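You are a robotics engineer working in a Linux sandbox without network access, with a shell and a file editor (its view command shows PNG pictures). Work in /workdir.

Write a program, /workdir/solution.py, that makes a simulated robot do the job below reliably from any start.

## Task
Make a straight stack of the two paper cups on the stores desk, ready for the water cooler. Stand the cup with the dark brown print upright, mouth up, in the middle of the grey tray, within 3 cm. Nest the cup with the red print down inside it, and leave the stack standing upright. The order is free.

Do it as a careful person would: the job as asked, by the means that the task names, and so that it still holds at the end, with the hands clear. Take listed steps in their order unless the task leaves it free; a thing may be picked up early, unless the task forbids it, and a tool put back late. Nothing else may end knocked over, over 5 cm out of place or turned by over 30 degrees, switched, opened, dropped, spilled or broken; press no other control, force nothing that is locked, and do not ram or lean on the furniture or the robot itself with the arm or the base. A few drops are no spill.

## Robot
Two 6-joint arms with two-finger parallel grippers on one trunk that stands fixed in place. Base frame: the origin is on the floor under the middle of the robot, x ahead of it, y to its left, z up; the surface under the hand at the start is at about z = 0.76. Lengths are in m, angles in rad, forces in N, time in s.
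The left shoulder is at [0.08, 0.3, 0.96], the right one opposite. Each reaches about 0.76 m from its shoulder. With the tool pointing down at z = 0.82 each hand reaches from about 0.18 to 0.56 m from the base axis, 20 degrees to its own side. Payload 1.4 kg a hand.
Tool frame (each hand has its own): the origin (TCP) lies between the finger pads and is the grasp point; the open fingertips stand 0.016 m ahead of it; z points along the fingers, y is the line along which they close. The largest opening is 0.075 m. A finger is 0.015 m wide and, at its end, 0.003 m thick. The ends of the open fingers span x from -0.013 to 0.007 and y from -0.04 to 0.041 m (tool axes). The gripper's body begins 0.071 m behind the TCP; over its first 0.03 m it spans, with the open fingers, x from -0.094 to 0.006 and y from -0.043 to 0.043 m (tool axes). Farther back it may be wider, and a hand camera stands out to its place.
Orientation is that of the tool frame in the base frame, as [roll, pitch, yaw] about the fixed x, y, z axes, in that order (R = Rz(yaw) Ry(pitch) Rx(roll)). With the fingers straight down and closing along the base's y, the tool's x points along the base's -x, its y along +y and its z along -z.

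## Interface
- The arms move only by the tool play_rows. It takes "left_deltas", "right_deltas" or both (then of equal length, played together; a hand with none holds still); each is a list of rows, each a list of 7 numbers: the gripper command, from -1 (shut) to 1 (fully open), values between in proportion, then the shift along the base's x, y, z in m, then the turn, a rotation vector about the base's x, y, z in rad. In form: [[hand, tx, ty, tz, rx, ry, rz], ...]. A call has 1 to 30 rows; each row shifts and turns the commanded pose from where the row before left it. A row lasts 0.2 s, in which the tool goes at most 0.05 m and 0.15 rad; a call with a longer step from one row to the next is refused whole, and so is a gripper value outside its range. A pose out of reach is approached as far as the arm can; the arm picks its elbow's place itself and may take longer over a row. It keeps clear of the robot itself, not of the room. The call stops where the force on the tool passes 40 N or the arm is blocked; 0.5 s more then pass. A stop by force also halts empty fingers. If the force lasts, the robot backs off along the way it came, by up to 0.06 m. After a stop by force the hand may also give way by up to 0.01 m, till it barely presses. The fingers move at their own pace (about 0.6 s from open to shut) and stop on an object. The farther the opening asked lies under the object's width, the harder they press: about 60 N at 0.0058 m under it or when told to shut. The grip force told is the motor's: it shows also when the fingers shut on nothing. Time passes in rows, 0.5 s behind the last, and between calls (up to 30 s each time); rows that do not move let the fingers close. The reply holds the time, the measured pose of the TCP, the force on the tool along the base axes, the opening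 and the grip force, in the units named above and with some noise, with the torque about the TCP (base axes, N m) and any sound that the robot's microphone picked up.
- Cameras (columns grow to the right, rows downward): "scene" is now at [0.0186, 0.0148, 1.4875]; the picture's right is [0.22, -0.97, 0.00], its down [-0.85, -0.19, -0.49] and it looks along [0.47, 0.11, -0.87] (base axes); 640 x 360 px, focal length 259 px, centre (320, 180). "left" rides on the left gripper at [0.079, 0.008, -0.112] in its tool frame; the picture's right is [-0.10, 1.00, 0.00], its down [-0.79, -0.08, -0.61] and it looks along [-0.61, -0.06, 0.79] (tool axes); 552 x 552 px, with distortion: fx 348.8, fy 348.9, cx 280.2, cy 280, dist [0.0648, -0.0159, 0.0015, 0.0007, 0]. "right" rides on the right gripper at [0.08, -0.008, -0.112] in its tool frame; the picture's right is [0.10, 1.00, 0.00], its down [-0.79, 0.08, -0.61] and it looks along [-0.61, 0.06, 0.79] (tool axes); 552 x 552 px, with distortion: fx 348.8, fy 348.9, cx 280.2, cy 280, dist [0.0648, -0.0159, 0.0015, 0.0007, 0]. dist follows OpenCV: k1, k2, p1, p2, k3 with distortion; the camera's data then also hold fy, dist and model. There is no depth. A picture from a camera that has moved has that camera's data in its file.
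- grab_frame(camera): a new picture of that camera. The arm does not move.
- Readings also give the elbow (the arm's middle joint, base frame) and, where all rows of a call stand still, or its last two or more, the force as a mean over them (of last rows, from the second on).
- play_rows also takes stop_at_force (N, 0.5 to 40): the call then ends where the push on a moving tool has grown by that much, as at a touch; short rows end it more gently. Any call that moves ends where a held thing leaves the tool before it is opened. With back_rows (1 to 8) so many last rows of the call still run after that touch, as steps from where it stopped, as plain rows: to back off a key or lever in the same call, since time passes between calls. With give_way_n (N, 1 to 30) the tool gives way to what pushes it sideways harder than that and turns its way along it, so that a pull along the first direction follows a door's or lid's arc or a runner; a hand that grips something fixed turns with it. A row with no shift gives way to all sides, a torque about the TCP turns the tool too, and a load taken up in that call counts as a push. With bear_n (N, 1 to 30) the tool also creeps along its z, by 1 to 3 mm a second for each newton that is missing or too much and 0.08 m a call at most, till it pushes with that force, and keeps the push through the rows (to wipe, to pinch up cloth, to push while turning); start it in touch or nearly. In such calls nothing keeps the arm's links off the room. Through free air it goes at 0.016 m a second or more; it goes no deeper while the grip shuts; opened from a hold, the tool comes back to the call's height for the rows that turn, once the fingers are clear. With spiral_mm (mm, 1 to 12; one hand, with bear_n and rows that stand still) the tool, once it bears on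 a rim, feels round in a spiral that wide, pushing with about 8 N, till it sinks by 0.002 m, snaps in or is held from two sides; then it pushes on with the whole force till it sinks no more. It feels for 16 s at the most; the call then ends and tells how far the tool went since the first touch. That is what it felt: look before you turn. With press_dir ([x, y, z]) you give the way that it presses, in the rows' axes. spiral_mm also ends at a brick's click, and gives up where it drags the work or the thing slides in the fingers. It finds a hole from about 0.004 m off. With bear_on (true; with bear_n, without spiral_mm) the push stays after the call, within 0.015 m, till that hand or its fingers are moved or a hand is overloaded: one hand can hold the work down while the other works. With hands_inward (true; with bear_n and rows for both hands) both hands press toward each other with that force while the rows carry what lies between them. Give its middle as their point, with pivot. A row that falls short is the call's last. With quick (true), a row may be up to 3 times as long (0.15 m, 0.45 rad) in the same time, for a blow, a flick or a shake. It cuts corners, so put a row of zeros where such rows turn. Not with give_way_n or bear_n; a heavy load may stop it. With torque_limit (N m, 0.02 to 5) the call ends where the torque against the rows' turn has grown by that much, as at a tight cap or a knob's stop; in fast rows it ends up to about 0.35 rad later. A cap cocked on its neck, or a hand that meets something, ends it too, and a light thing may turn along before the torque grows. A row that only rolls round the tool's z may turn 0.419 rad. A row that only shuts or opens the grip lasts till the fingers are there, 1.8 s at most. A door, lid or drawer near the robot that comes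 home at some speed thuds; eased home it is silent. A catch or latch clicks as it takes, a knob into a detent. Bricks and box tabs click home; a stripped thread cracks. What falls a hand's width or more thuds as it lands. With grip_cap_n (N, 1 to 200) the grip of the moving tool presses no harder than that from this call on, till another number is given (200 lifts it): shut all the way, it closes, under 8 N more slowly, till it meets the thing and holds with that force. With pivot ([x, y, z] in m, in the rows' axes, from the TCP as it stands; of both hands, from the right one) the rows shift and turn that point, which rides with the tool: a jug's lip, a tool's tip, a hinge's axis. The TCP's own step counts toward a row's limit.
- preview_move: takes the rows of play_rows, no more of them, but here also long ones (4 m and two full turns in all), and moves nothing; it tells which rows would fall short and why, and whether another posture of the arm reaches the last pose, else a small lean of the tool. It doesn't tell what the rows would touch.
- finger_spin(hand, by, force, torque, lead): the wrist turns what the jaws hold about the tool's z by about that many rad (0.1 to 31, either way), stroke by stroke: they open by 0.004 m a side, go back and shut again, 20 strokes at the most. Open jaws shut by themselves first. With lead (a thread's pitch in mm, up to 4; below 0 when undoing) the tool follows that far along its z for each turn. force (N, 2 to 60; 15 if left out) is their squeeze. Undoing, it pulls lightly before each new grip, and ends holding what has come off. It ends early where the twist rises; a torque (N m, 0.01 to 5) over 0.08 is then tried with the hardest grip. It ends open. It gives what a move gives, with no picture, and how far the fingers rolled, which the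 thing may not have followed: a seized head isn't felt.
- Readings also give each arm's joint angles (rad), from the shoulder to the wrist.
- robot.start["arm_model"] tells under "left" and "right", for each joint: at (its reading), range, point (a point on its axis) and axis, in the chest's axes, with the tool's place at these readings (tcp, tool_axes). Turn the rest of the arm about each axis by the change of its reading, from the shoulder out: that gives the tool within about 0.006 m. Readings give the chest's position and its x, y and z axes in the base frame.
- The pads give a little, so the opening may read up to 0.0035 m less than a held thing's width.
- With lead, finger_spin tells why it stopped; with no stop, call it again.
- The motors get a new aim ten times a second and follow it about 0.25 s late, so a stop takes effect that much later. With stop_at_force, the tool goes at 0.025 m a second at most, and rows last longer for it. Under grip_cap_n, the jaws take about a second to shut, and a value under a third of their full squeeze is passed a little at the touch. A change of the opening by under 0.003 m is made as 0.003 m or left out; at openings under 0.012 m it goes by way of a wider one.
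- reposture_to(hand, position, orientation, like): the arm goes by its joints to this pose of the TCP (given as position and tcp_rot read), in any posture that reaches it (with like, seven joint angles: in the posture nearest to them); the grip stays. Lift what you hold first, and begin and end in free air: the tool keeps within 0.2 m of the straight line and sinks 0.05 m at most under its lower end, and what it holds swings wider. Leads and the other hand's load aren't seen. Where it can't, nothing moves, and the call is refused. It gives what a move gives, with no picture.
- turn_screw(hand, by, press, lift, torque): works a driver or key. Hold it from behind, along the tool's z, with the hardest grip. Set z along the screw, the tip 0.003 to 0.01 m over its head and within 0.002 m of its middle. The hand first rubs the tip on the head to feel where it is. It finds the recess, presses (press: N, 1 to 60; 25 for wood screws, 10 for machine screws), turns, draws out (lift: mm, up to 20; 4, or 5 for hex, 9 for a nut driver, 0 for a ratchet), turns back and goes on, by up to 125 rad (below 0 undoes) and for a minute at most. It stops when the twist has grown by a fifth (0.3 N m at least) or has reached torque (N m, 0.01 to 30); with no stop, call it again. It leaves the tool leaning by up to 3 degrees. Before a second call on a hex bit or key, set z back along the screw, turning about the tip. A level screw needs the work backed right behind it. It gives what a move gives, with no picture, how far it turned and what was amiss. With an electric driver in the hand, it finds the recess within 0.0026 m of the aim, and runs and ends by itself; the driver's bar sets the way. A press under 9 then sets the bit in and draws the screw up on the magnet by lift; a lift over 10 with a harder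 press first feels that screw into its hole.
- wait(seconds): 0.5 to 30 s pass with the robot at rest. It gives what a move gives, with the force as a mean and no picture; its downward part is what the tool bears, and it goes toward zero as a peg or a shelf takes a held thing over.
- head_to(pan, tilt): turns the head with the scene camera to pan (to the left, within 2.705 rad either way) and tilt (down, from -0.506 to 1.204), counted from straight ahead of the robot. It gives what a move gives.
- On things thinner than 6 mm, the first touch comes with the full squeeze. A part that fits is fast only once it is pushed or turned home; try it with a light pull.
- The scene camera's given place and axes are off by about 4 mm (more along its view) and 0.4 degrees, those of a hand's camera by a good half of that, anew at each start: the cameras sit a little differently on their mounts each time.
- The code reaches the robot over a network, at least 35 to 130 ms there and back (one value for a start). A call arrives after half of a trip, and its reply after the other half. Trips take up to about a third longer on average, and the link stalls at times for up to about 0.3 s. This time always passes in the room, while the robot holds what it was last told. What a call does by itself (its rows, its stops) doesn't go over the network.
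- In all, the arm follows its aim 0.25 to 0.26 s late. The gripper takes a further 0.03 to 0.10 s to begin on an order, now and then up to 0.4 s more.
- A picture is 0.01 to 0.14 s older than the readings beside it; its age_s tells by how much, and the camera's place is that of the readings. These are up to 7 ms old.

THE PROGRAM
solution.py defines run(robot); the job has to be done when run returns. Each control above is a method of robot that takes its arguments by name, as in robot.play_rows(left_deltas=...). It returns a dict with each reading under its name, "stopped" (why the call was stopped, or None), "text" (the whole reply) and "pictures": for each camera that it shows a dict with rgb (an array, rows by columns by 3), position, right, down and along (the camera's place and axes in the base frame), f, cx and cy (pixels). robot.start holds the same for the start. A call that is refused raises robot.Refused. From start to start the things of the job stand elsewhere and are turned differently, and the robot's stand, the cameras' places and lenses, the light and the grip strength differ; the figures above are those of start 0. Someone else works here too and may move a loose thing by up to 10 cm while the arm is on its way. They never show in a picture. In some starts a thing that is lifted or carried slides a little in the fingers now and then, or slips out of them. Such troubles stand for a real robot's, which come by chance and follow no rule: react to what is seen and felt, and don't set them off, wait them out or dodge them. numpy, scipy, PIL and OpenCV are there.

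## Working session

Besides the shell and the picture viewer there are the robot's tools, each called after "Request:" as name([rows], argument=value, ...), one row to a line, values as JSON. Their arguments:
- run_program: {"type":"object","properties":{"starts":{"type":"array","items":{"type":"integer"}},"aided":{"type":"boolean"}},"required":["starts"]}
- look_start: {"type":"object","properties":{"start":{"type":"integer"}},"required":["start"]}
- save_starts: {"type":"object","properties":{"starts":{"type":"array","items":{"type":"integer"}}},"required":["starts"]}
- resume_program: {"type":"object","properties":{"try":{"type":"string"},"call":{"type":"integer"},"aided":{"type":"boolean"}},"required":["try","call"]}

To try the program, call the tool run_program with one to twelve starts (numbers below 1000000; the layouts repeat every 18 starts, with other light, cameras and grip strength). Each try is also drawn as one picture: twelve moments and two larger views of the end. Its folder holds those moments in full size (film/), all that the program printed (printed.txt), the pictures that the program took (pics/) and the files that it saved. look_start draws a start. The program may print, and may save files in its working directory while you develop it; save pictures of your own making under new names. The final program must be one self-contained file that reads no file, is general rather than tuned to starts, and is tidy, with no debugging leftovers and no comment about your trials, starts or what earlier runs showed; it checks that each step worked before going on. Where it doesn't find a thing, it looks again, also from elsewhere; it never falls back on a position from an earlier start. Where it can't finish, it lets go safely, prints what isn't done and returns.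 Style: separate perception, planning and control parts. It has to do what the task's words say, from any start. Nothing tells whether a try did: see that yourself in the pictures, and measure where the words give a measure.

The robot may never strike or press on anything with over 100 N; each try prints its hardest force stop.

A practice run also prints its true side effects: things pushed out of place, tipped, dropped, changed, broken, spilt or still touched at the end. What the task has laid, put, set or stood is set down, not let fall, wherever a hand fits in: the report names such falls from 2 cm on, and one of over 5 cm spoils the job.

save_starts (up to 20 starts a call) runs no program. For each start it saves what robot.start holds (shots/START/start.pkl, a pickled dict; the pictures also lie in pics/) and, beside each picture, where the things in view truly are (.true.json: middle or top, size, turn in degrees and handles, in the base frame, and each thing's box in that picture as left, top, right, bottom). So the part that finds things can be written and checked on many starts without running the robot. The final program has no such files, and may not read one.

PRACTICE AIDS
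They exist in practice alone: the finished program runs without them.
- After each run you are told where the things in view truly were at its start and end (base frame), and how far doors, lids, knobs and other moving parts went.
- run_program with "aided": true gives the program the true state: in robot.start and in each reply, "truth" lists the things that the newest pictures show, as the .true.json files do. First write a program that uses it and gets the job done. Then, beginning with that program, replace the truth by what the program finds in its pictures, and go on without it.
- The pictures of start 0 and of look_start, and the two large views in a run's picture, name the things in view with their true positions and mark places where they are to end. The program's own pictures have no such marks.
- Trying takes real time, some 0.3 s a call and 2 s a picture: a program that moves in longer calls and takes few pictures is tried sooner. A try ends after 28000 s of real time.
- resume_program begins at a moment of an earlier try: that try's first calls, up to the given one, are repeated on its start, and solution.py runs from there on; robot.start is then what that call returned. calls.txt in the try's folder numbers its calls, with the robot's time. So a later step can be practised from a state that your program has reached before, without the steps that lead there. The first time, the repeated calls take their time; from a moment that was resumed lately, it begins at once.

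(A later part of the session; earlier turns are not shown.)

```bash
cd /workdir; ls; ls dev runs; wc -l dev/p*.py; cat dev/p0_common.py dev/p2_planning.py
```

```text
dev
pics
runs
shots
solution.py
start0
tools_summary.py
tools_zoom.py
dev:
build.py
dbg_tail.py
exp1.py
exp_common.py
kin.py
lib.py
old
p0_common.py
p1_perception.py
p2_planning.py
p3_control.py
p4_job.py
sheet.py
stats.py
t_hand.py
t_hand2.py
t_plan.py
t_rise.py
t_scene.py
t_shape.py
t_tray.py

runs:
003_start0
004_start0
005_start1
005_start10
005_start13
005_start2
005_start3
005_start4
006_start11
006_start12
006_start14
006_start15
006_start16
006_start17
006_start22
006_start5
006_start6
006_start62
006_start7
006_start9
  134 dev/p0_common.py
  500 dev/p1_perception.py
  314 dev/p2_planning.py
   95 dev/p3_control.py
  244 dev/p4_job.py
 1287 total
"""Stand the brown paper cup in the middle of the grey tray and nest the red one in it.

The cups are wider than the jaws open, so they are carried by a pinch on the wall at the rim.
The file has four parts: perception, planning, control, and the job that ties them together.
"""
import copy
import itertools
from dataclasses import dataclass, replace

import cv2
import numpy as np
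from scipy.spatial.transform import Rotation

HANDS = ("left", "right")
UP = np.array([0.0, 0.0, 1.0])
DESK_Z = 0.76

CUP_HEIGHT = 0.112
CUP_FOOT_RADIUS = 0.030
CUP_TOP_RADIUS = 0.043
CUP_RIM_RADIUS = 0.0447
CUP_TAPER = (CUP_TOP_RADIUS - CUP_FOOT_RADIUS) / CUP_HEIGHT
CUP_SLEEVE = (0.0215, 0.0885)
CUP_SLEEVE_GAUGE = 0.0007
CUP_BAND = (0.046, 0.0645)
NESTED_RISE = 0.028

TRAY_HALF = np.array([0.101, 0.076])
TRAY_CORNER = 0.027
TRAY_FLANGE = 0.010
TRAY_HEIGHT = 0.050
TRAY_FLOOR = 0.004


def unit(v):
    v = np.asarray(v, float)
    return v / np.maximum(np.linalg.norm(v, axis=-1, keepdims=True), 1e-12)


def turn(vector):
    return Rotation.from_rotvec(vector).as_matrix()


def turn_vector(matrix):
    return Rotation.from_matrix(matrix).as_rotvec()


def angle_between(a, b):
    return float(np.arccos(np.clip(np.dot(unit(a), unit(b)), -1.0, 1.0)))


def turn_onto(a, b):
    """The smallest rotation that takes direction a to direction b."""
    axis = np.cross(a, b)
    if np.linalg.norm(axis) < 1e-9:
        axis = across(a)[0]
    return turn(unit(axis) * angle_between(a, b))


def across(axis):
    """Two unit vectors at right angles to the axis and to each other."""
    first = unit(np.cross([0.0, 1.0, 0.0] if abs(axis[1]) < 0.9 else [0.0, 0.0, 1.0], axis))
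    return first, np.cross(axis, first)


def pose(rotation, position):
    matrix = np.eye(4)
    matrix[:3, :3], matrix[:3, 3] = rotation, position
    return matrix


def shifted(poses, shift):
    poses = poses.copy()
    poses[..., :3, 3] += shift
    return poses


def transform(matrix, points):
    return points @ matrix[:3, :3].T + matrix[:3, 3]


def wall_radius(height):
    return CUP_FOOT_RADIUS + CUP_TAPER * height


@dataclass
class Cup:
    """A cup by the middle of its foot and its axis from foot to mouth."""
    foot: np.ndarray
    axis: np.ndarray
    colour: str = ""
    quality: float = 0.0

    @property
    def middle(self):
        return self.foot + self.axis * CUP_HEIGHT / 2

    @property
    def mouth(self):
        return self.foot + self.axis * CUP_HEIGHT

    @property
    def tilt(self):
        return angle_between(self.axis, UP)

    @property
    def standing(self):
        return self.tilt < 0.12

    def moved(self, matrix):
        return replace(self, foot=transform(matrix, self.foot), axis=matrix[:3, :3] @ self.axis)


@dataclass
class Tray:
    centre: np.ndarray
    yaw: float
    quality: float = 0.0

    @property
    def floor(self):
        return np.array([*self.centre, DESK_Z + TRAY_FLOOR])

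    def support(self, point):
        """Height of what a cup stands on at a point: the tray's floor or the desk."""
        return DESK_Z + TRAY_FLOOR * (self.edge_distance(point) < 0)

    def edge_distance(self, points):
        """Level distance of points from the tray's outline, negative inside it."""
        local = (points[..., :2] - self.centre) @ turn(self.yaw * UP)[:2, :2]
        q = np.abs(local) - (TRAY_HALF - TRAY_CORNER)
        return np.linalg.norm(np.maximum(q, 0), axis=-1) + np.minimum(q.max(-1), 0) - TRAY_CORNER


# ---------------------------------------------------------------------------------------------
# Planning
# ---------------------------------------------------------------------------------------------

PINCH_OPENING = 0.040
PINCH_DEPTH = 0.009
APPROACH = 0.045
TRAVEL_Z = 0.98
CLUTTER_HEIGHT = 0.075
SLANTS = np.radians([-45, -30, -15, 0, 10, 20, 30, 35, 40, 45, 50, 55, 60, 65, 70])
ROUND = np.radians(np.arange(0, 360, 10))

# Balls (x, y, z, radius; tool frame) that cover the hand: the two fingertips come first.
HAND_BALLS = np.array([
    [-0.003, 0.021, 0.008, 0.009], [-0.003, -0.021, 0.008, 0.009],
    [-0.015, 0.028, -0.030, 0.016], [-0.015, -0.028, -0.030, 0.016],
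    [-0.020, 0.030, -0.080, 0.028], [-0.020, -0.030, -0.080, 0.028],
    [-0.068, 0.025, -0.088, 0.028], [-0.068, -0.025, -0.088, 0.028],
    [-0.044, 0.000, -0.130, 0.042], [-0.044, 0.000, -0.185, 0.048],
    [0.035, 0.000, -0.118, 0.014], [0.083, 0.000, -0.116, 0.024]])
CAMERA_PLACE = np.array([0.079, 0.0, -0.112])
CAMERA_AXIS = np.array([-0.61, 0.0, 0.79])
PLATE_FRONT, PLATE_HALF_WIDTH, PLATE_Z = 0.15, 0.43, 0.88


def points_of(poses, local):
    return np.einsum("nij,kj->nki", poses[:, :3, :3], local) + poses[:, None, :3, 3]


def poses_from(rotations, positions):
    poses = np.tile(np.eye(4), (len(rotations), 1, 1))
    poses[:, :3, :3], poses[:, :3, 3] = rotations, positions
    return poses


def twists(first, second):
    """The angle between each of the first poses (rows) and each of the second (columns)."""
    traces = np.einsum("aij,bij->ab", first[:, :3, :3], second[:, :3, :3])
    return np.arccos(np.clip((traces - 1) / 2, -1, 1))


def segment_distance(points, start, end):
    span = end - start
    share = np.clip(np.sum((points - start) * span, -1) / np.maximum(np.sum(span * span, -1), 1e-12), 0, 1)
    return np.linalg.norm(points - start - share[..., None] * span, axis=-1)


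class ArmModel:
    """Closed-form reach of one arm: a swivel, three parallel hinges, a side hinge and a roll."""

    def __init__(self, start, hand):
        model, chest = start["arm_model"][hand], np.array(start["chest position"])
        points, axes = np.array(model["point"]) + chest, np.array(model["axis"])
        upper, fore = points[3] - points[1], points[4] - points[3]
        wrist = points[5] + axes[5] * np.dot(points[6] - points[5], axes[5])
        self.hand, self.ranges = hand, np.array(model["range"])
        self.base = np.array([*points[0][:2], points[1][2]])
        self.shoulder_offset = np.linalg.norm(points[1] - self.base)
        self.lengths = np.linalg.norm([upper, fore, wrist - points[4]], axis=1)
        self.elbow_zero = model["at"][3] - angle_between(upper, fore)
        self.wrist_in_tool = np.array(model["tool_axes"]) @ (wrist - chest - model["tcp"])

    def comfort(self, poses):
        """How far each pose is from the arm's limits: 1 is ample, 0 at a limit, below 0 beyond."""
        upper, fore, link = self.lengths
        wrist = points_of(poses, self.wrist_in_tool[None])[:, 0] - self.base
        swivel = np.arctan2(wrist[:, 1], wrist[:, 0])
        local = turn(-swivel[:, None] * UP) @ poses[:, :3, :3]
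        tool_x, tool_z = local[:, :, 0], local[:, :, 2]
        pitch = np.arctan2(tool_z[:, 0], tool_z[:, 2]) % (2 * np.pi)
        unrolled = np.column_stack([np.cos(pitch), 0 * pitch, -np.sin(pitch)])
        roll = np.arctan2(np.sum(np.cross(unrolled, tool_x) * tool_z, 1), np.sum(unrolled * tool_x, 1))
        out = np.hypot(wrist[:, 0], wrist[:, 1]) - self.shoulder_offset - link * np.sin(pitch)
        rise = wrist[:, 2] - link * np.cos(pitch)
        span = np.hypot(out, rise)
        bend = np.arccos(np.clip((span ** 2 - upper ** 2 - fore ** 2) / (2 * upper * fore), -1, 1))
        shoulder = np.arctan2(out, rise) - np.arctan2(fore * np.sin(bend), upper + fore * np.cos(bend))
        elbow = bend + self.elbow_zero
        side = np.pi / 2 + np.arcsin(np.clip(tool_z[:, 1], -1, 1))
        joints = np.column_stack([swivel, shoulder, 0 * pitch, elbow, pitch - shoulder - elbow, side, roll])
        room = np.minimum(joints - self.ranges[:, 0], self.ranges[:, 1] - joints)[:, [0, 1, 3, 4, 5, 6]].min(1)
        return np.minimum(np.minimum(room / 0.5, (upper + fore - span) / 0.06), np.minimum((span - 0.12) / 0.08, 1))

    def swing(self, angles):
        rotations = turn(np.asarray(angles)[:, None] * UP)
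        return poses_from(rotations, self.base - rotations @ self.base)

    def route(self, start, end, shares):
        """Poses at these shares of the way from one pose to another, on an arc round the swivel."""
        angles = np.array([np.arctan2(*(at[:3, 3] - self.base)[1::-1]) for at in (start, end)])
        start, end = self.swing(-angles) @ [start, end]
        rotations = turn(np.outer(shares, turn_vector(end[:3, :3] @ start[:3, :3].T))) @ start[:3, :3]
        positions = start[:3, 3] + np.outer(shares, end[:3, 3] - start[:3, 3])
        return self.swing(np.interp(shares, [0, 1], angles)) @ poses_from(rotations, positions)

    def parking(self, swivel):
        """A raised pose out at the arm's own side, where it hides little of the desk."""
        heading = turn(np.sign(self.base[1]) * swivel * UP)
        rotation = heading @ turn([0, np.pi - 0.45, 0])
        return pose(rotation, self.base + heading @ [0.30, 0.0, 0.04])


@dataclass
class Obstacles:
    """What a hand and its load must keep clear of: the desk, the robot's mount, tray and cups."""
    desk: DeskMap
    tray: Tray
    cups: list

    def distance(self, points):
        z = points[..., 2]
        wall = np.abs(self.tray.edge_distance(points) + TRAY_FLANGE / 2) - TRAY_FLANGE / 2
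        plate = np.maximum(points[..., 0] - PLATE_FRONT, np.abs(points[..., 1]) - PLATE_HALF_WIDTH)
        gaps = [z - self.tray.support(points),
                np.hypot(np.maximum(wall, 0), np.maximum(z - DESK_Z - TRAY_HEIGHT, 0)),
                np.hypot(np.maximum(plate, 0), np.maximum(np.abs(z - PLATE_Z) - 0.02, 0))]
        return np.min(gaps + [cup_distance(cup, points) for cup in self.cups], axis=0)

    def clearance(self, poses):
        return np.min(self.distance(points_of(poses, HAND_BALLS[:, :3])) - HAND_BALLS[:, 3], axis=1)

    def over_clutter(self, poses):
        """Whether the hand comes low over a place where something else may be standing."""
        balls, radii = points_of(poses, HAND_BALLS[4:, :3]), HAND_BALLS[4:, 3]
        low = balls[..., 2] - radii < DESK_Z + CLUTTER_HEIGHT
        return np.any(low & (self.desk.room(balls) < radii) & (self.tray.edge_distance(balls) > 0.04), axis=1)


def cup_distance(cup, points):
    height = (points - cup.foot) @ cup.axis
    outside = np.linalg.norm(points - cup.foot - height[..., None] * cup.axis, axis=-1) - wall_radius(height)
    return np.hypot(np.maximum(outside, 0), np.maximum(np.abs(height - CUP_HEIGHT / 2) - CUP_HEIGHT / 2, 0))


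def strain(model, poses, obstacles):
    """A cost for each pose, infinite where the arm cannot take it or the hand would touch something."""
    comfort, clearance = model.comfort(poses), obstacles.clearance(poses)
    balls = points_of(poses, HAND_BALLS[:, :3])
    own_base = np.min(np.linalg.norm((balls - model.base)[..., :2], axis=-1) - HAND_BALLS[:, 3], axis=1) - 0.08
    tight = ramp(np.minimum(clearance, own_base), 0.035, 0.0)
    cost = 3 * (1 - comfort) ** 2 + 2 * tight ** 2 + obstacles.over_clutter(poses)
    return np.where((comfort > 0.1) & (clearance > 0.004) & (own_base > 0), cost, np.inf)


def hidden_share(eye, poses, foot):
    """How much of an upright cup with this foot the hand hides from the eye, for each pose."""
    ring = circle(UP, np.arange(6) * np.pi / 3)
    marks = np.vstack([foot + ring * wall_radius(height) + height * UP for height in (0.03, CUP_HEIGHT)])
    gaps = segment_distance(points_of(poses, HAND_BALLS[2:, :3])[:, :, None], eye, marks)
    return np.mean(np.any(gaps < HAND_BALLS[2:, 3, None], axis=1), axis=1)


@dataclass
class Pinch:
    """A pinch on the wall at the rim. The fingers lean along the wall, away from the cup's axis
    direction, by slant; side tells which finger is outside."""
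    slant: float
    side: int

    def in_cup(self):
        """The tool's pose in a cup frame whose x points at the pinched spot."""
        down, outward = unit([-CUP_TAPER, 0, -1]), unit([1, 0, -CUP_TAPER])
        y = self.side * outward
        z = np.cos(self.slant) * down - np.sin(self.slant) * np.cross(y, down)
        return pose(np.column_stack([np.cross(y, z), y, z]), [CUP_TOP_RADIUS, 0, CUP_HEIGHT] + PINCH_DEPTH * z)

    def on(self, cup, outwards):
        """Tool poses that pinch the cup where these directions point from its axis."""
        x = unit(outwards - np.outer(outwards @ cup.axis, cup.axis))
        frames = np.stack([x, np.cross(cup.axis, x), np.broadcast_to(cup.axis, x.shape)], -1)
        return poses_from(frames, cup.foot) @ self.in_cup()


def backed_off(grasps, cup, distance):
    """Pinching poses drawn back from the rim, between the cup's axis and the line of the fingers."""
    return shifted(grasps, distance * unit(cup.axis - grasps[..., :3, 2]))


def viewpoint(model, near, cup, obstacles):
    """A pose close to a given one from which the hand's camera has the cup well in its picture."""
    options = [(tip, back, lift) for tip in np.arange(-0.3, 0.91, 0.15) for back in (0.0, 0.03, 0.06, 0.09)
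               for lift in (0.0, 0.03, 0.06)]
    tip, back, lift = np.array(options).T
    rotations = near[:3, :3] @ turn(tip[:, None] * [0, 1, 0])
    poses = poses_from(rotations, near[:3, 3] + lift[:, None] * UP - back[:, None] * near[:3, 2])
    sight = unit(cup.middle - points_of(poses, CAMERA_PLACE[None])[:, 0])
    off_centre = np.arccos(np.sum(sight * (rotations @ unit(CAMERA_AXIS)), 1))
    end_on = np.abs(sight @ cup.axis)
    costs = (strain(model, poses, replace(obstacles, cups=obstacles.cups + [cup])) * 0.3 + np.abs(tip)
             + 5 * (back + lift) + 6 * np.maximum(off_centre - 0.52, 0) + 6 * np.maximum(end_on - 0.85, 0))
    return poses[costs.argmin()] if np.isfinite(costs.min()) else near


@dataclass
class Goal:
    """Where a cup's foot is to stand: on the "desk", in the "tray" or in the other "cup"."""
    kind: str
    foot: np.ndarray

    @property
    def entry(self):
        """Height over the goal at which the cup is lined up."""
        return CUP_HEIGHT - NESTED_RISE + 0.018 if self.kind == "cup" else TRAY_HEIGHT + 0.02

    @property
    def pause(self):
        """Height over the goal of the last look on the way down."""
        return 0.047 if self.kind == "cup" else 0.025

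    @property
    def slack(self):
        return {"cup": 0.004, "tray": 0.007, "desk": 0.012}[self.kind]


def placing_costs(model, poses, goal, obstacles, eye):
    """Costs of tool poses that have the cup at its goal, with the way down to them."""
    if goal.kind == "cup":
        obstacles = replace(obstacles, cups=[])
    above = shifted(poses, (goal.entry + 0.01) * UP)
    hidden = hidden_share(eye, above, goal.foot + goal.entry * UP) + hidden_share(eye, poses, goal.foot)
    return 0.5 * strain(model, poses, obstacles) + strain(model, above, obstacles) + hidden


def carry_way(model, start, placing, goal, obstacles):
    """The poses over a start and over a placing between which a held cup passes above all else,
    or None if the arm cannot go that way."""
    shares = np.linspace(0, 1, 12)
    track = model.route(start, placing, shares)[:, :2, 3]
    crossing = any(np.linalg.norm(track - cup.middle[:2], axis=1).min() < 0.16 for cup in obstacles.cups)
    foot_z = DESK_Z + (CUP_HEIGHT + 0.028 if crossing else CLUTTER_HEIGHT + 0.015)
    over = shifted(placing, (foot_z - goal.foot[2]) * UP)
    up = shifted(start, max(over[2, 3] - start[2, 3], 0) * UP)
    way = model.route(up, over, shares)
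    return (up, over) if np.all(model.comfort(way) > 0.03) and np.all(obstacles.clearance(way) > 0.004) else None


def plan_carry(model, start, placings, goal, obstacles, eye):
    """The carry to the easiest of several placings, or None."""
    costs = placing_costs(model, placings, goal, obstacles, eye) + 0.3 * twists(start[None], placings)[0]
    ways = (carry_way(model, start, placings[i], goal, obstacles) for i in np.argsort(costs) if np.isfinite(costs[i]))
    return next(filter(None, ways), None)


@dataclass
class Plan:
    """Which hand takes a cup to a goal, how it pinches it and on which side of the rim."""
    model: ArmModel
    cup: Cup
    goal: Goal
    obstacles: Obstacles
    pinch: Pinch
    outward: np.ndarray
    cost: float

    def grasp(self, cup):
        return self.pinch.on(cup, self.outward[None])[0]


def plan_transfer(models, cup, goal, obstacles, eye, failed=()):
    """The easiest way for one hand to take a cup and stand it at a goal, or None. Grasps like
    those that have failed count as harder."""
    outwards, options = circle(cup.axis, ROUND), []
    for model, slant, side in itertools.product(models, SLANTS, (1, -1)):
        pinch = Pinch(slant, side)
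        takes = pinch.on(cup, outwards)
        taking = (strain(model, takes, obstacles) + strain(model, backed_off(takes, cup, APPROACH), obstacles)) / 2
        if not np.isfinite(taking).any():
            continue
        for grasp in failed:
            alike = np.linalg.norm(takes[:, :3, 3] - grasp[:3, 3], axis=1) < 0.05
            taking += 1.5 * (alike & (twists(takes, grasp[None])[:, 0] < 0.5))
        places = pinch.on(Cup(goal.foot, UP), circle(UP, ROUND))
        costs = (taking[:, None] + placing_costs(model, places, goal, obstacles, eye) + 0.3 * twists(takes, places)
                 + min(3 * (slant - 0.6) ** 2, 1.2) + 1.5 * (slant < 0))
        for take in np.argsort(costs.min(1))[:3]:
            plan = Plan(model, cup, goal, obstacles, pinch, outwards[take], float(costs[take].min()))
            options.append((plan, takes[take], places[costs[take].argmin()]))
    for plan, take, place in sorted(options, key=lambda option: option[0].cost):
        if np.isfinite(plan.cost) and carry_way(plan.model, take, place, goal, obstacles):
            return plan
    return None


def plan_move(models, scene, cup, goal, failed):
    """The next transfer that brings a cup to a goal: straight there, or else to a free spot from
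    which it can go on. With no goal, the cup is only stood on a free spot."""
    obstacles = Obstacles(scene.desk, scene.tray, [other for other in (scene.brown, scene.red)
                                                   if other is not None and other is not cup])
    direct = goal and plan_transfer(models, cup, goal, obstacles, scene.eye, failed)
    if direct and (cup.standing or direct.cost < 4.0):
        return direct
    plans = [direct] if direct else []
    for spot in scene.desk.free_spots((cup.foot + scene.tray.floor) / 2)[:12]:
        first = plan_transfer(models, cup, Goal("desk", spot), obstacles, scene.eye, failed)
        second = first and plan_transfer(models, Cup(spot, UP), goal or Goal("tray", scene.tray.floor),
                                         obstacles if goal else replace(obstacles, cups=[]), scene.eye)
        if second:
            plans.append(replace(first, cost=first.cost + 0.5 * second.cost + 0.5))
    return min(plans, key=lambda plan: plan.cost, default=None)


def next_move(scene):
    """Which cup has to move next and to which goal (None: out of the way), or None if none has to."""
    brown, red, tray = scene.brown, scene.red, scene.tray
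    if tray is None or brown is None:
        return None
    if not brown.standing or scene.off_centre() > (0.024 if scene.rise else 0.015):
        in_the_way = red is not None and (scene.rise or cup_distance(red, tray.floor + 0.04 * UP) < 0.05)
        return (red, None) if in_the_way else (brown, Goal("tray", tray.floor))
    if red is None or 0 < scene.rise < NESTED_RISE + 0.012:
        return None
    return red, Goal("cup", brown.foot + NESTED_RISE * UP)
```

```bash
cd /workdir; cat dev/p3_control.py dev/p4_job.py; cat dev/dbg_tail.py dev/build.py
```

```text
# ---------------------------------------------------------------------------------------------
# Control
# ---------------------------------------------------------------------------------------------

FULL_OPENING = 0.075
PINCH_FORCE = 16.0
BRISK, STEADY, GENTLE = 0.032, 0.020, 0.009
FEEL_STEP = 0.003


class Setback(Exception):
    """A step did not work out; the job goes on from a new look at the desk."""


class Rig:
    """The robot's controls, with its newest readings."""

    def __init__(self, robot):
        self.robot, self.reading = robot, dict(robot.start)
        self.models = {hand: ArmModel(robot.start, hand) for hand in HANDS}
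        self.openings = {hand: FULL_OPENING for hand in HANDS}

    def call(self, control, **arguments):
        try:
            self.reading.update(getattr(self.robot, control)(**arguments))
        except self.robot.Refused as refusal:
            raise Setback(f"{control} was refused: {refusal}") from refusal

    def tool(self, hand):
        rotation = Rotation.from_euler("xyz", self.reading[hand + "_tcp_rot"]).as_matrix()
        return pose(rotation, self.reading[hand + "_position"])

    def pinching(self, hand):
        return self.openings[hand] == 0 and self.reading[hand + "_gripper_width"] > 0.001

    def look(self, camera):
        self.call("grab_frame", camera=camera)
        return View(self.reading["pictures"][camera])

    def play(self, hand, steps, **options):
        command = 2 * self.openings[hand] / FULL_OPENING - 1
        rows = [[float(value) for value in (command, *step)] for step in steps]
        for first in range(0, len(rows), 30):
            self.call("play_rows", **{hand + "_deltas": rows[first:first + 30]}, **options)
            if self.reading["stopped"]:
                raise Setback(f"a move was stopped: {self.reading['stopped']}")

    def grip(self, hand, opening):
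        self.openings[hand] = opening
        self.play(hand, [np.zeros(6)], grip_cap_n=PINCH_FORCE)

    def go(self, hand, *targets, pace=STEADY):
        """Legs through the targets, each eased in and out; pace is the longest step (m)."""
        def steps_at(start, end, shares):
            way = self.models[hand].route(start, end, shares)
            turns = turn_vector(way[1:, :3, :3] @ way[:-1, :3, :3].transpose(0, 2, 1))
            return np.column_stack([np.diff(way[:, :3, 3], axis=0), turns])

        steps = []
        for start, end in zip((self.tool(hand), *targets), targets):
            tenths = np.linalg.norm(steps_at(start, end, np.linspace(0, 1, 11)).reshape(10, 2, 3), axis=2)
            length = 10 * np.max(tenths / [pace, 4 * pace])
            weights = np.ones(int(length) + 1 + (length > 1))
            weights[[0, -1]] = 0.5
            steps += list(steps_at(start, end, np.append(0, np.cumsum(weights)) / weights.sum()))
        self.play(hand, steps)

    def reach(self, hand, target, tolerance, pace=GENTLE):
        """Goes to a target, and makes up for what the soft joints fell short of."""
        self.go(hand, target, pace=pace)
        now = self.tool(hand)
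        if max(np.linalg.norm(target[:3, 3] - now[:3, 3]), 0.1 * twists(now[None], target[None])[0, 0]) > tolerance:
            self.go(hand, target, pace=GENTLE)

    def feel_down(self, hand, lowest):
        """Lowers the hand in small steps till it no longer follows or the tool is at that height."""
        height = self.tool(hand)[2, 3]
        while height > lowest:
            self.play(hand, [[0, 0, -FEEL_STEP, 0, 0, 0]])
            before, height = height, self.tool(hand)[2, 3]
            dbg("feel", (before - height) * 1e3, (height - lowest) * 1e3, self.reading[hand + "_force"])  #DBG
            if before - height < 0.45 * FEEL_STEP:
                return

    def travel(self, hand, target):
        """Takes an empty hand up, across above everything on the desk, and down to the target."""
        up, over = (shifted(end, max(TRAVEL_Z - end[2, 3], 0) * UP) for end in (self.tool(hand), target))
        self.go(hand, up, over, target, pace=BRISK)

    def park(self, swivel):
        for hand, model in self.models.items():
            if np.linalg.norm(self.tool(hand)[:3, 3] - model.parking(swivel)[:3, 3]) > 0.04:
                self.travel(hand, model.parking(swivel))


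# ---------------------------------------------------------------------------------------------
# The job
# ---------------------------------------------------------------------------------------------

ROUNDS = 14
# Head pan, head tilt and swivel of the parked arms for each look at the desk. The usual one comes
# first, and once more at the end in case no look shows everything.
LOOKOUTS = ((0.0, 1.0, 1.15), (-0.5, 0.95, 1.55), (0.5, 0.95, 1.55), (0.0, 1.15, 0.75), (0.0, 1.0, 1.15))


class Load:
    """A pinched cup. The hand's camera tells how it sits in the fingers (seen, in the tool's frame).
    Twist and offset make that agree with the scene camera, since the arm's readings are a bit off;
    doubt is by how much the cup's height may still be wrong."""

    def __init__(self, plan, seen, tool):
        self.hand, self.obstacles, self.seen = plan.model.hand, plan.obstacles, seen.moved(np.linalg.inv(tool))
        self.twist, self.offset, self.doubt = np.eye(3), np.zeros(3), 0.003 if plan.cup.standing else 0.012
        if plan.cup.standing:
            self.agree(plan.cup, tool)

    def cup(self, tool):
        return self.seen.moved(pose(tool[:3, :3] @ self.twist, tool[:3, 3] + self.offset))

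    def agree(self, cup, tool):
        self.twist = turn_onto(self.seen.axis, tool[:3, :3].T @ cup.axis)
        self.offset = self.offset + cup.middle - self.cup(tool).middle

    def upright(self, foot, tool, yaws=(0.0,)):
        """Tool poses, turned by yaws from the one next to a given pose, with the cup upright at a place."""
        rotations = turn(np.outer(yaws, UP)) @ turn_onto(self.cup(tool).axis, UP) @ tool[:3, :3]
        return poses_from(rotations, foot - self.offset - rotations @ self.twist @ self.seen.foot)

    def finger_depth(self):
        return float((self.seen.mouth - [0.0, 0.0, 0.016]) @ self.seen.axis)


class Job:
    def __init__(self, robot):
        self.rig, self.scene, self.failed = Rig(robot), None, []

    def survey(self):
        """Looks at the desk with the arms out of the way, and from elsewhere while something is missing."""
        for pan, tilt, swivel in LOOKOUTS:
            self.rig.park(swivel)
            self.rig.call("head_to", pan=pan, tilt=tilt)
            self.scene = read_scene(self.rig.look("scene"))
            dbg("survey", self.scene.tray, self.scene.brown, self.scene.red, self.scene.rise)  #DBG
            if not self.scene.missing():
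                return

    def spot(self, hand, guess, slack, lean):
        """The cup near a guess as the hand's camera shows it, in the frame of the arm's readings."""
        view = self.rig.look(hand)
        for scale in (1.0, 2.5):
            cup = fit_cup(view, guess, scale * slack, scale * slack, scale * lean)
            dbg("hand", cup, "moved", (cup.middle - guess.middle) * 1e3, np.round(SUP, 2) * 100)  #DBG
            if cup.quality > 0.7:
                break
        if cup.quality < CUP_SEEN or np.linalg.norm(cup.middle - guess.middle) > 0.04:
            raise Setback("the cup is not where it was")
        return cup

    def take(self, plan):
        """Brings the fingers astride the rim, guided by the hand's camera, and shuts them."""
        rig, hand, cup = self.rig, plan.model.hand, plan.cup

        def aim():
            tcp, grasp = rig.tool(hand)[:3, 3], plan.grasp(seen)
            return pose(grasp[:3, :3], tcp + turn_onto(seen.axis, cup.axis) @ (grasp[:3, 3] - tcp))

        rig.openings[hand] = PINCH_OPENING
        rig.travel(hand, viewpoint(plan.model, backed_off(plan.grasp(cup), cup, APPROACH), cup, plan.obstacles))
        seen = self.spot(hand, cup, 0.012, 0.07 if cup.standing else 0.15)
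        rig.reach(hand, backed_off(aim(), cup, 0.035), 0.006, STEADY)
        seen = self.spot(hand, seen, 0.006, 0.04)
        try:
            for _ in range(4):
                rig.reach(hand, aim(), 0.003)
                seen = self.spot(hand, seen, 0.005, 0.04)
                miss = aim()[:3, 3] - rig.tool(hand)[:3, 3]
                dbg("miss", miss * 1e3)  #DBG
                if abs(miss @ cup.axis) < 0.0025 and np.linalg.norm(miss) < 0.0045:
                    break
            if np.linalg.norm(miss) > 0.008:
                raise Setback("the fingers do not get to the rim")
            load = Load(plan, seen, rig.tool(hand))
            rig.grip(hand, 0.0)
            if not rig.pinching(hand):
                raise Setback("the fingers shut on nothing")
            return load
        except Setback:
            rig.grip(hand, PINCH_OPENING)
            rig.go(hand, backed_off(rig.tool(hand), cup, 0.06))
            raise

    def check(self, load):
        """Makes sure that the cup is still held, and sees how it sits in the fingers now."""
        if not self.rig.pinching(load.hand):
            raise Setback("the cup has slipped out of the fingers")
        tool = self.rig.tool(load.hand)
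        load.seen = self.spot(load.hand, load.seen.moved(tool), 0.005, 0.08).moved(np.linalg.inv(tool))
        dbg("in hand", load.seen.mouth * 1e3, np.degrees(load.seen.axis), "width", self.rig.reading[load.hand + "_gripper_width"], load.finger_depth())  #DBG

    def sight(self, load, goal):
        """Finds the held cup and its goal in one scene picture, and gives the goal as it is now."""
        self.check(load)
        view, tool = self.rig.look("scene"), self.rig.tool(load.hand)
        guess, brown = load.cup(tool), self.scene.brown
        low = guess.foot[2] - goal.foot[2] < goal.pause + 0.015
        cup = fit_cup(view.without(brown, (PAPER, SLEEVE, BAND)) if goal.kind == "cup" else view,
                      guess, 0.004 if low else 0.01, 0.0005, 0.005 if low else 0.05)
        dbg("scene held", cup, "moved", (cup.middle - guess.middle) * 1e3)  #DBG
        if cup.quality > CUP_SEEN:
            load.agree(cup, tool)
        if goal.kind == "tray":
            tray = follow_tray(view, load.obstacles.tray)
            dbg("scene tray", tray)  #DBG
            if tray is None:
                raise Setback("the tray is not where it was")
            load.obstacles = replace(load.obstacles, tray=tray)
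            return Goal("tray", tray.floor)
        if goal.kind == "cup":
            now = fit_standing(view.without(load.cup(tool)), brown, self.scene.tray, 0.004)
            dbg("scene brown", now)  #DBG
            if now.quality < CUP_SEEN or np.linalg.norm(now.foot - brown.foot) > 0.012:
                raise Setback("the brown cup is not where it was")
            return Goal("cup", now.foot + NESTED_RISE * UP)
        return goal

    def way_to(self, load, goal):
        tool = self.rig.tool(load.hand)
        placings = load.upright(goal.foot, tool, ROUND)
        return plan_carry(self.rig.models[load.hand], tool, placings, goal, load.obstacles, self.scene.eye)

    def carry(self, load, goal):
        """Lifts the cup and brings it upright over the goal."""
        for leg in (0, 1):
            way = self.way_to(load, goal)
            if way is None:
                raise Setback("the hand cannot bring the cup there")
            self.rig.reach(load.hand, way[leg], 0.015, STEADY)
            if leg == 0:
                self.check(load)

    def lower(self, load, goal, height):
        target = load.upright(goal.foot + height * UP, self.rig.tool(load.hand))[0]
        self.rig.reach(load.hand, target, 0.002)

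    def line_up(self, load, goal):
        """Brings the cup straight over the goal and part of the way down."""
        for _ in range(8):
            goal = self.sight(load, goal)
            cup = load.cup(self.rig.tool(load.hand))
            off, height = np.linalg.norm((cup.foot - goal.foot)[:2]), (cup.foot - goal.foot)[2]
            dbg("off", (cup.foot - goal.foot) * 1e3, "tilt", np.degrees(cup.tilt))  #DBG
            if off > 0.04:
                self.carry(load, goal)
            elif height > goal.pause + 0.015:
                self.lower(load, goal, goal.pause if off < goal.slack and cup.tilt < 0.06 else goal.entry)
            elif off > goal.slack or cup.tilt > 0.06:
                self.lower(load, goal, goal.pause)
            else:
                return goal
        if off > 2 * goal.slack:
            raise Setback("the cup does not line up")
        return goal

    def set_down(self, load, goal):
        """Lowers the cup till it is felt to stand, lets go and lifts the hand clear."""
        rig, hand = self.rig, load.hand
        spare = max(load.finger_depth() + 0.004 - NESTED_RISE, 0.0) if goal.kind == "cup" else 0.0
        standing = load.upright(goal.foot + spare * UP, rig.tool(hand))[0]
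        rig.go(hand, shifted(standing, load.doubt * UP), pace=GENTLE)
        rig.feel_down(hand, standing[2, 3] - load.doubt + FEEL_STEP / 2)
        rig.look(hand); dbg("released", "(not yet)", load.cup(rig.tool(hand)), spare)  #DBG
        rig.grip(hand, 0.03)
        rig.look(hand); dbg("released")  #DBG
        rig.reach(hand, shifted(rig.tool(hand), 0.06 * UP), 0.015, STEADY)

    def deliver(self, load, goal):
        self.carry(load, goal)
        self.set_down(load, self.line_up(load, goal))

    def set_aside(self, load, near):
        """Stands a cup that cannot go to its goal on bare desk, or else lowers it where it is."""
        rig, hand = self.rig, load.hand
        try:
            if rig.pinching(hand):
                goals = (Goal("desk", spot) for spot in DeskMap(rig.look("scene")).free_spots(near))
                goal = next((goal for goal in goals if self.way_to(load, goal)), None)
                if goal:
                    self.deliver(load, goal)
        finally:
            if rig.pinching(hand):
                tool = rig.tool(hand)
                rig.go(hand, shifted(tool, -0.015 * UP), pace=GENTLE)
                rig.feel_down(hand, tool[2, 3] - load.cup(tool).foot[2] + DESK_Z)
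            rig.grip(hand, PINCH_OPENING)

    def transfer(self, plan):
        dbg("plan", plan.cup.colour, "to", plan.goal.kind, plan.goal.foot * 1e3, plan.model.hand, np.degrees(plan.pinch.slant), plan.pinch.side, plan.cost)  #DBG
        self.failed.append(plan.grasp(plan.cup))
        load = self.take(plan)
        try:
            self.deliver(load, plan.goal)
        except Setback:
            self.set_aside(load, plan.cup.foot)
            raise
        self.failed.clear()

    def work(self):
        """Looks, makes the move that is due, and looks again, till no move is left."""
        for rounds_left in reversed(range(ROUNDS)):
            try:
                self.survey()
                move = next_move(self.scene)
                if move is None or not rounds_left:
                    return
                plan = plan_move(self.rig.models.values(), self.scene, *move, self.failed)
                if plan is None:
                    raise Setback(f"no hand can get at the {move[0].colour} cup")
                self.transfer(plan)
            except Setback as setback:
                print(f"Looking again, since {setback}.")

    def report(self):
        scene = self.scene
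        if scene is None or scene.tray is None or scene.brown is None:
            return "Not done: the tray or the brown cup was not found, so no stack was made."
        if not scene.brown.standing or scene.off_centre() > 0.03:
            return "Not done: the brown cup does not stand in the middle of the tray with the red one in it."
        if not 0 < scene.rise < NESTED_RISE + 0.012:
            return "Not done: the brown cup stands in the tray, but the red cup is not seen nested in it."
        return (f"Done: the stack stands {scene.off_centre() * 1000:.0f} mm from the middle of the tray, "
                f"the red rim {scene.rise * 1000:.0f} mm above the brown one.")


def run(robot):
    robot = Spy(robot)  #DBG
    job = Job(robot)
    job.work()
    print(job.report())
    robot.save()  #DBG


import pickle
np.set_printoptions(precision=1,suppress=True,linewidth=200)
SPY=[]
class Spy:
    def __init__(s,robot): s._r=robot;s.log=[];s.n=0;s.truth=None;s.t=0;SPY.append(s)
    def __getattr__(s,name):
        f=getattr(s._r,name)
        if name in('start','Refused'): return f
        def call(**k):
            r=f(**k);s.n+=(name!='preview_move');s.t=r.get('t',s.t)
            if name=='grab_frame': s.truth=r.get('truth')
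            s.log.append((s.n,name,{a:b for a,b in k.items() if 'deltas' not in a},{a:b for a,b in r.items() if a not in('pictures','text')}))
            if r.get('stopped') or 'sound' in r.get('text',''): print('   !!',s.n,r.get('stopped'),[l for l in r['text'].split('\n') if 'sound' in l])
            return r
        return call
    def save(s): pickle.dump(s.log,open('log.pkl','wb'))
def dbg(*a):
    s=SPY[-1] if SPY else None
    out=[]
    for x in a:
        if isinstance(x,Cup):
            o=f"[{x.colour} {x.middle*1e3} ax{np.degrees(x.axis[:2])} t{np.degrees(x.tilt):.0f} q{x.quality:.2f}"
            T=[t for t in (s and s.truth) or [] if t['name']=='paper cup' and 'centre' in t]
            if T:
                t=min(T,key=lambda t:np.linalg.norm(x.middle-t['centre']));o+=f" ERR{(x.middle-t['centre'])*1e3} t{t.get('tilt')}"
            out.append(o+']')
        elif isinstance(x,Tray): out.append(f"[tray {x.centre*1e3} q{x.quality:.2f}]")
        elif isinstance(x,float): out.append(f'{x:.4g}')
        else: out.append(str(x))
    if a[0]=='released' and s.truth: out.append(str([(t['centre'],t.get('tilt')) for t in s.truth if t['name']=='paper cup' and 'centre' in t]))
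    print(f"{s.n if s else 0:3d} {s.t if s else 0:5.1f}",*out)
import glob,sys,os
os.chdir(os.path.dirname(os.path.abspath(__file__)))
s=''.join(open(f).read() for f in sorted(glob.glob('p[0-9]_*.py')))
if 'final' in sys.argv: s=''.join(l for l in s.splitlines(True) if '#DBG' not in l)
else: s+=open('dbg_tail.py').read()
compile(s,'solution','exec');open('../solution.py','w').write(s);print(len(s.splitlines()),'lines')
```

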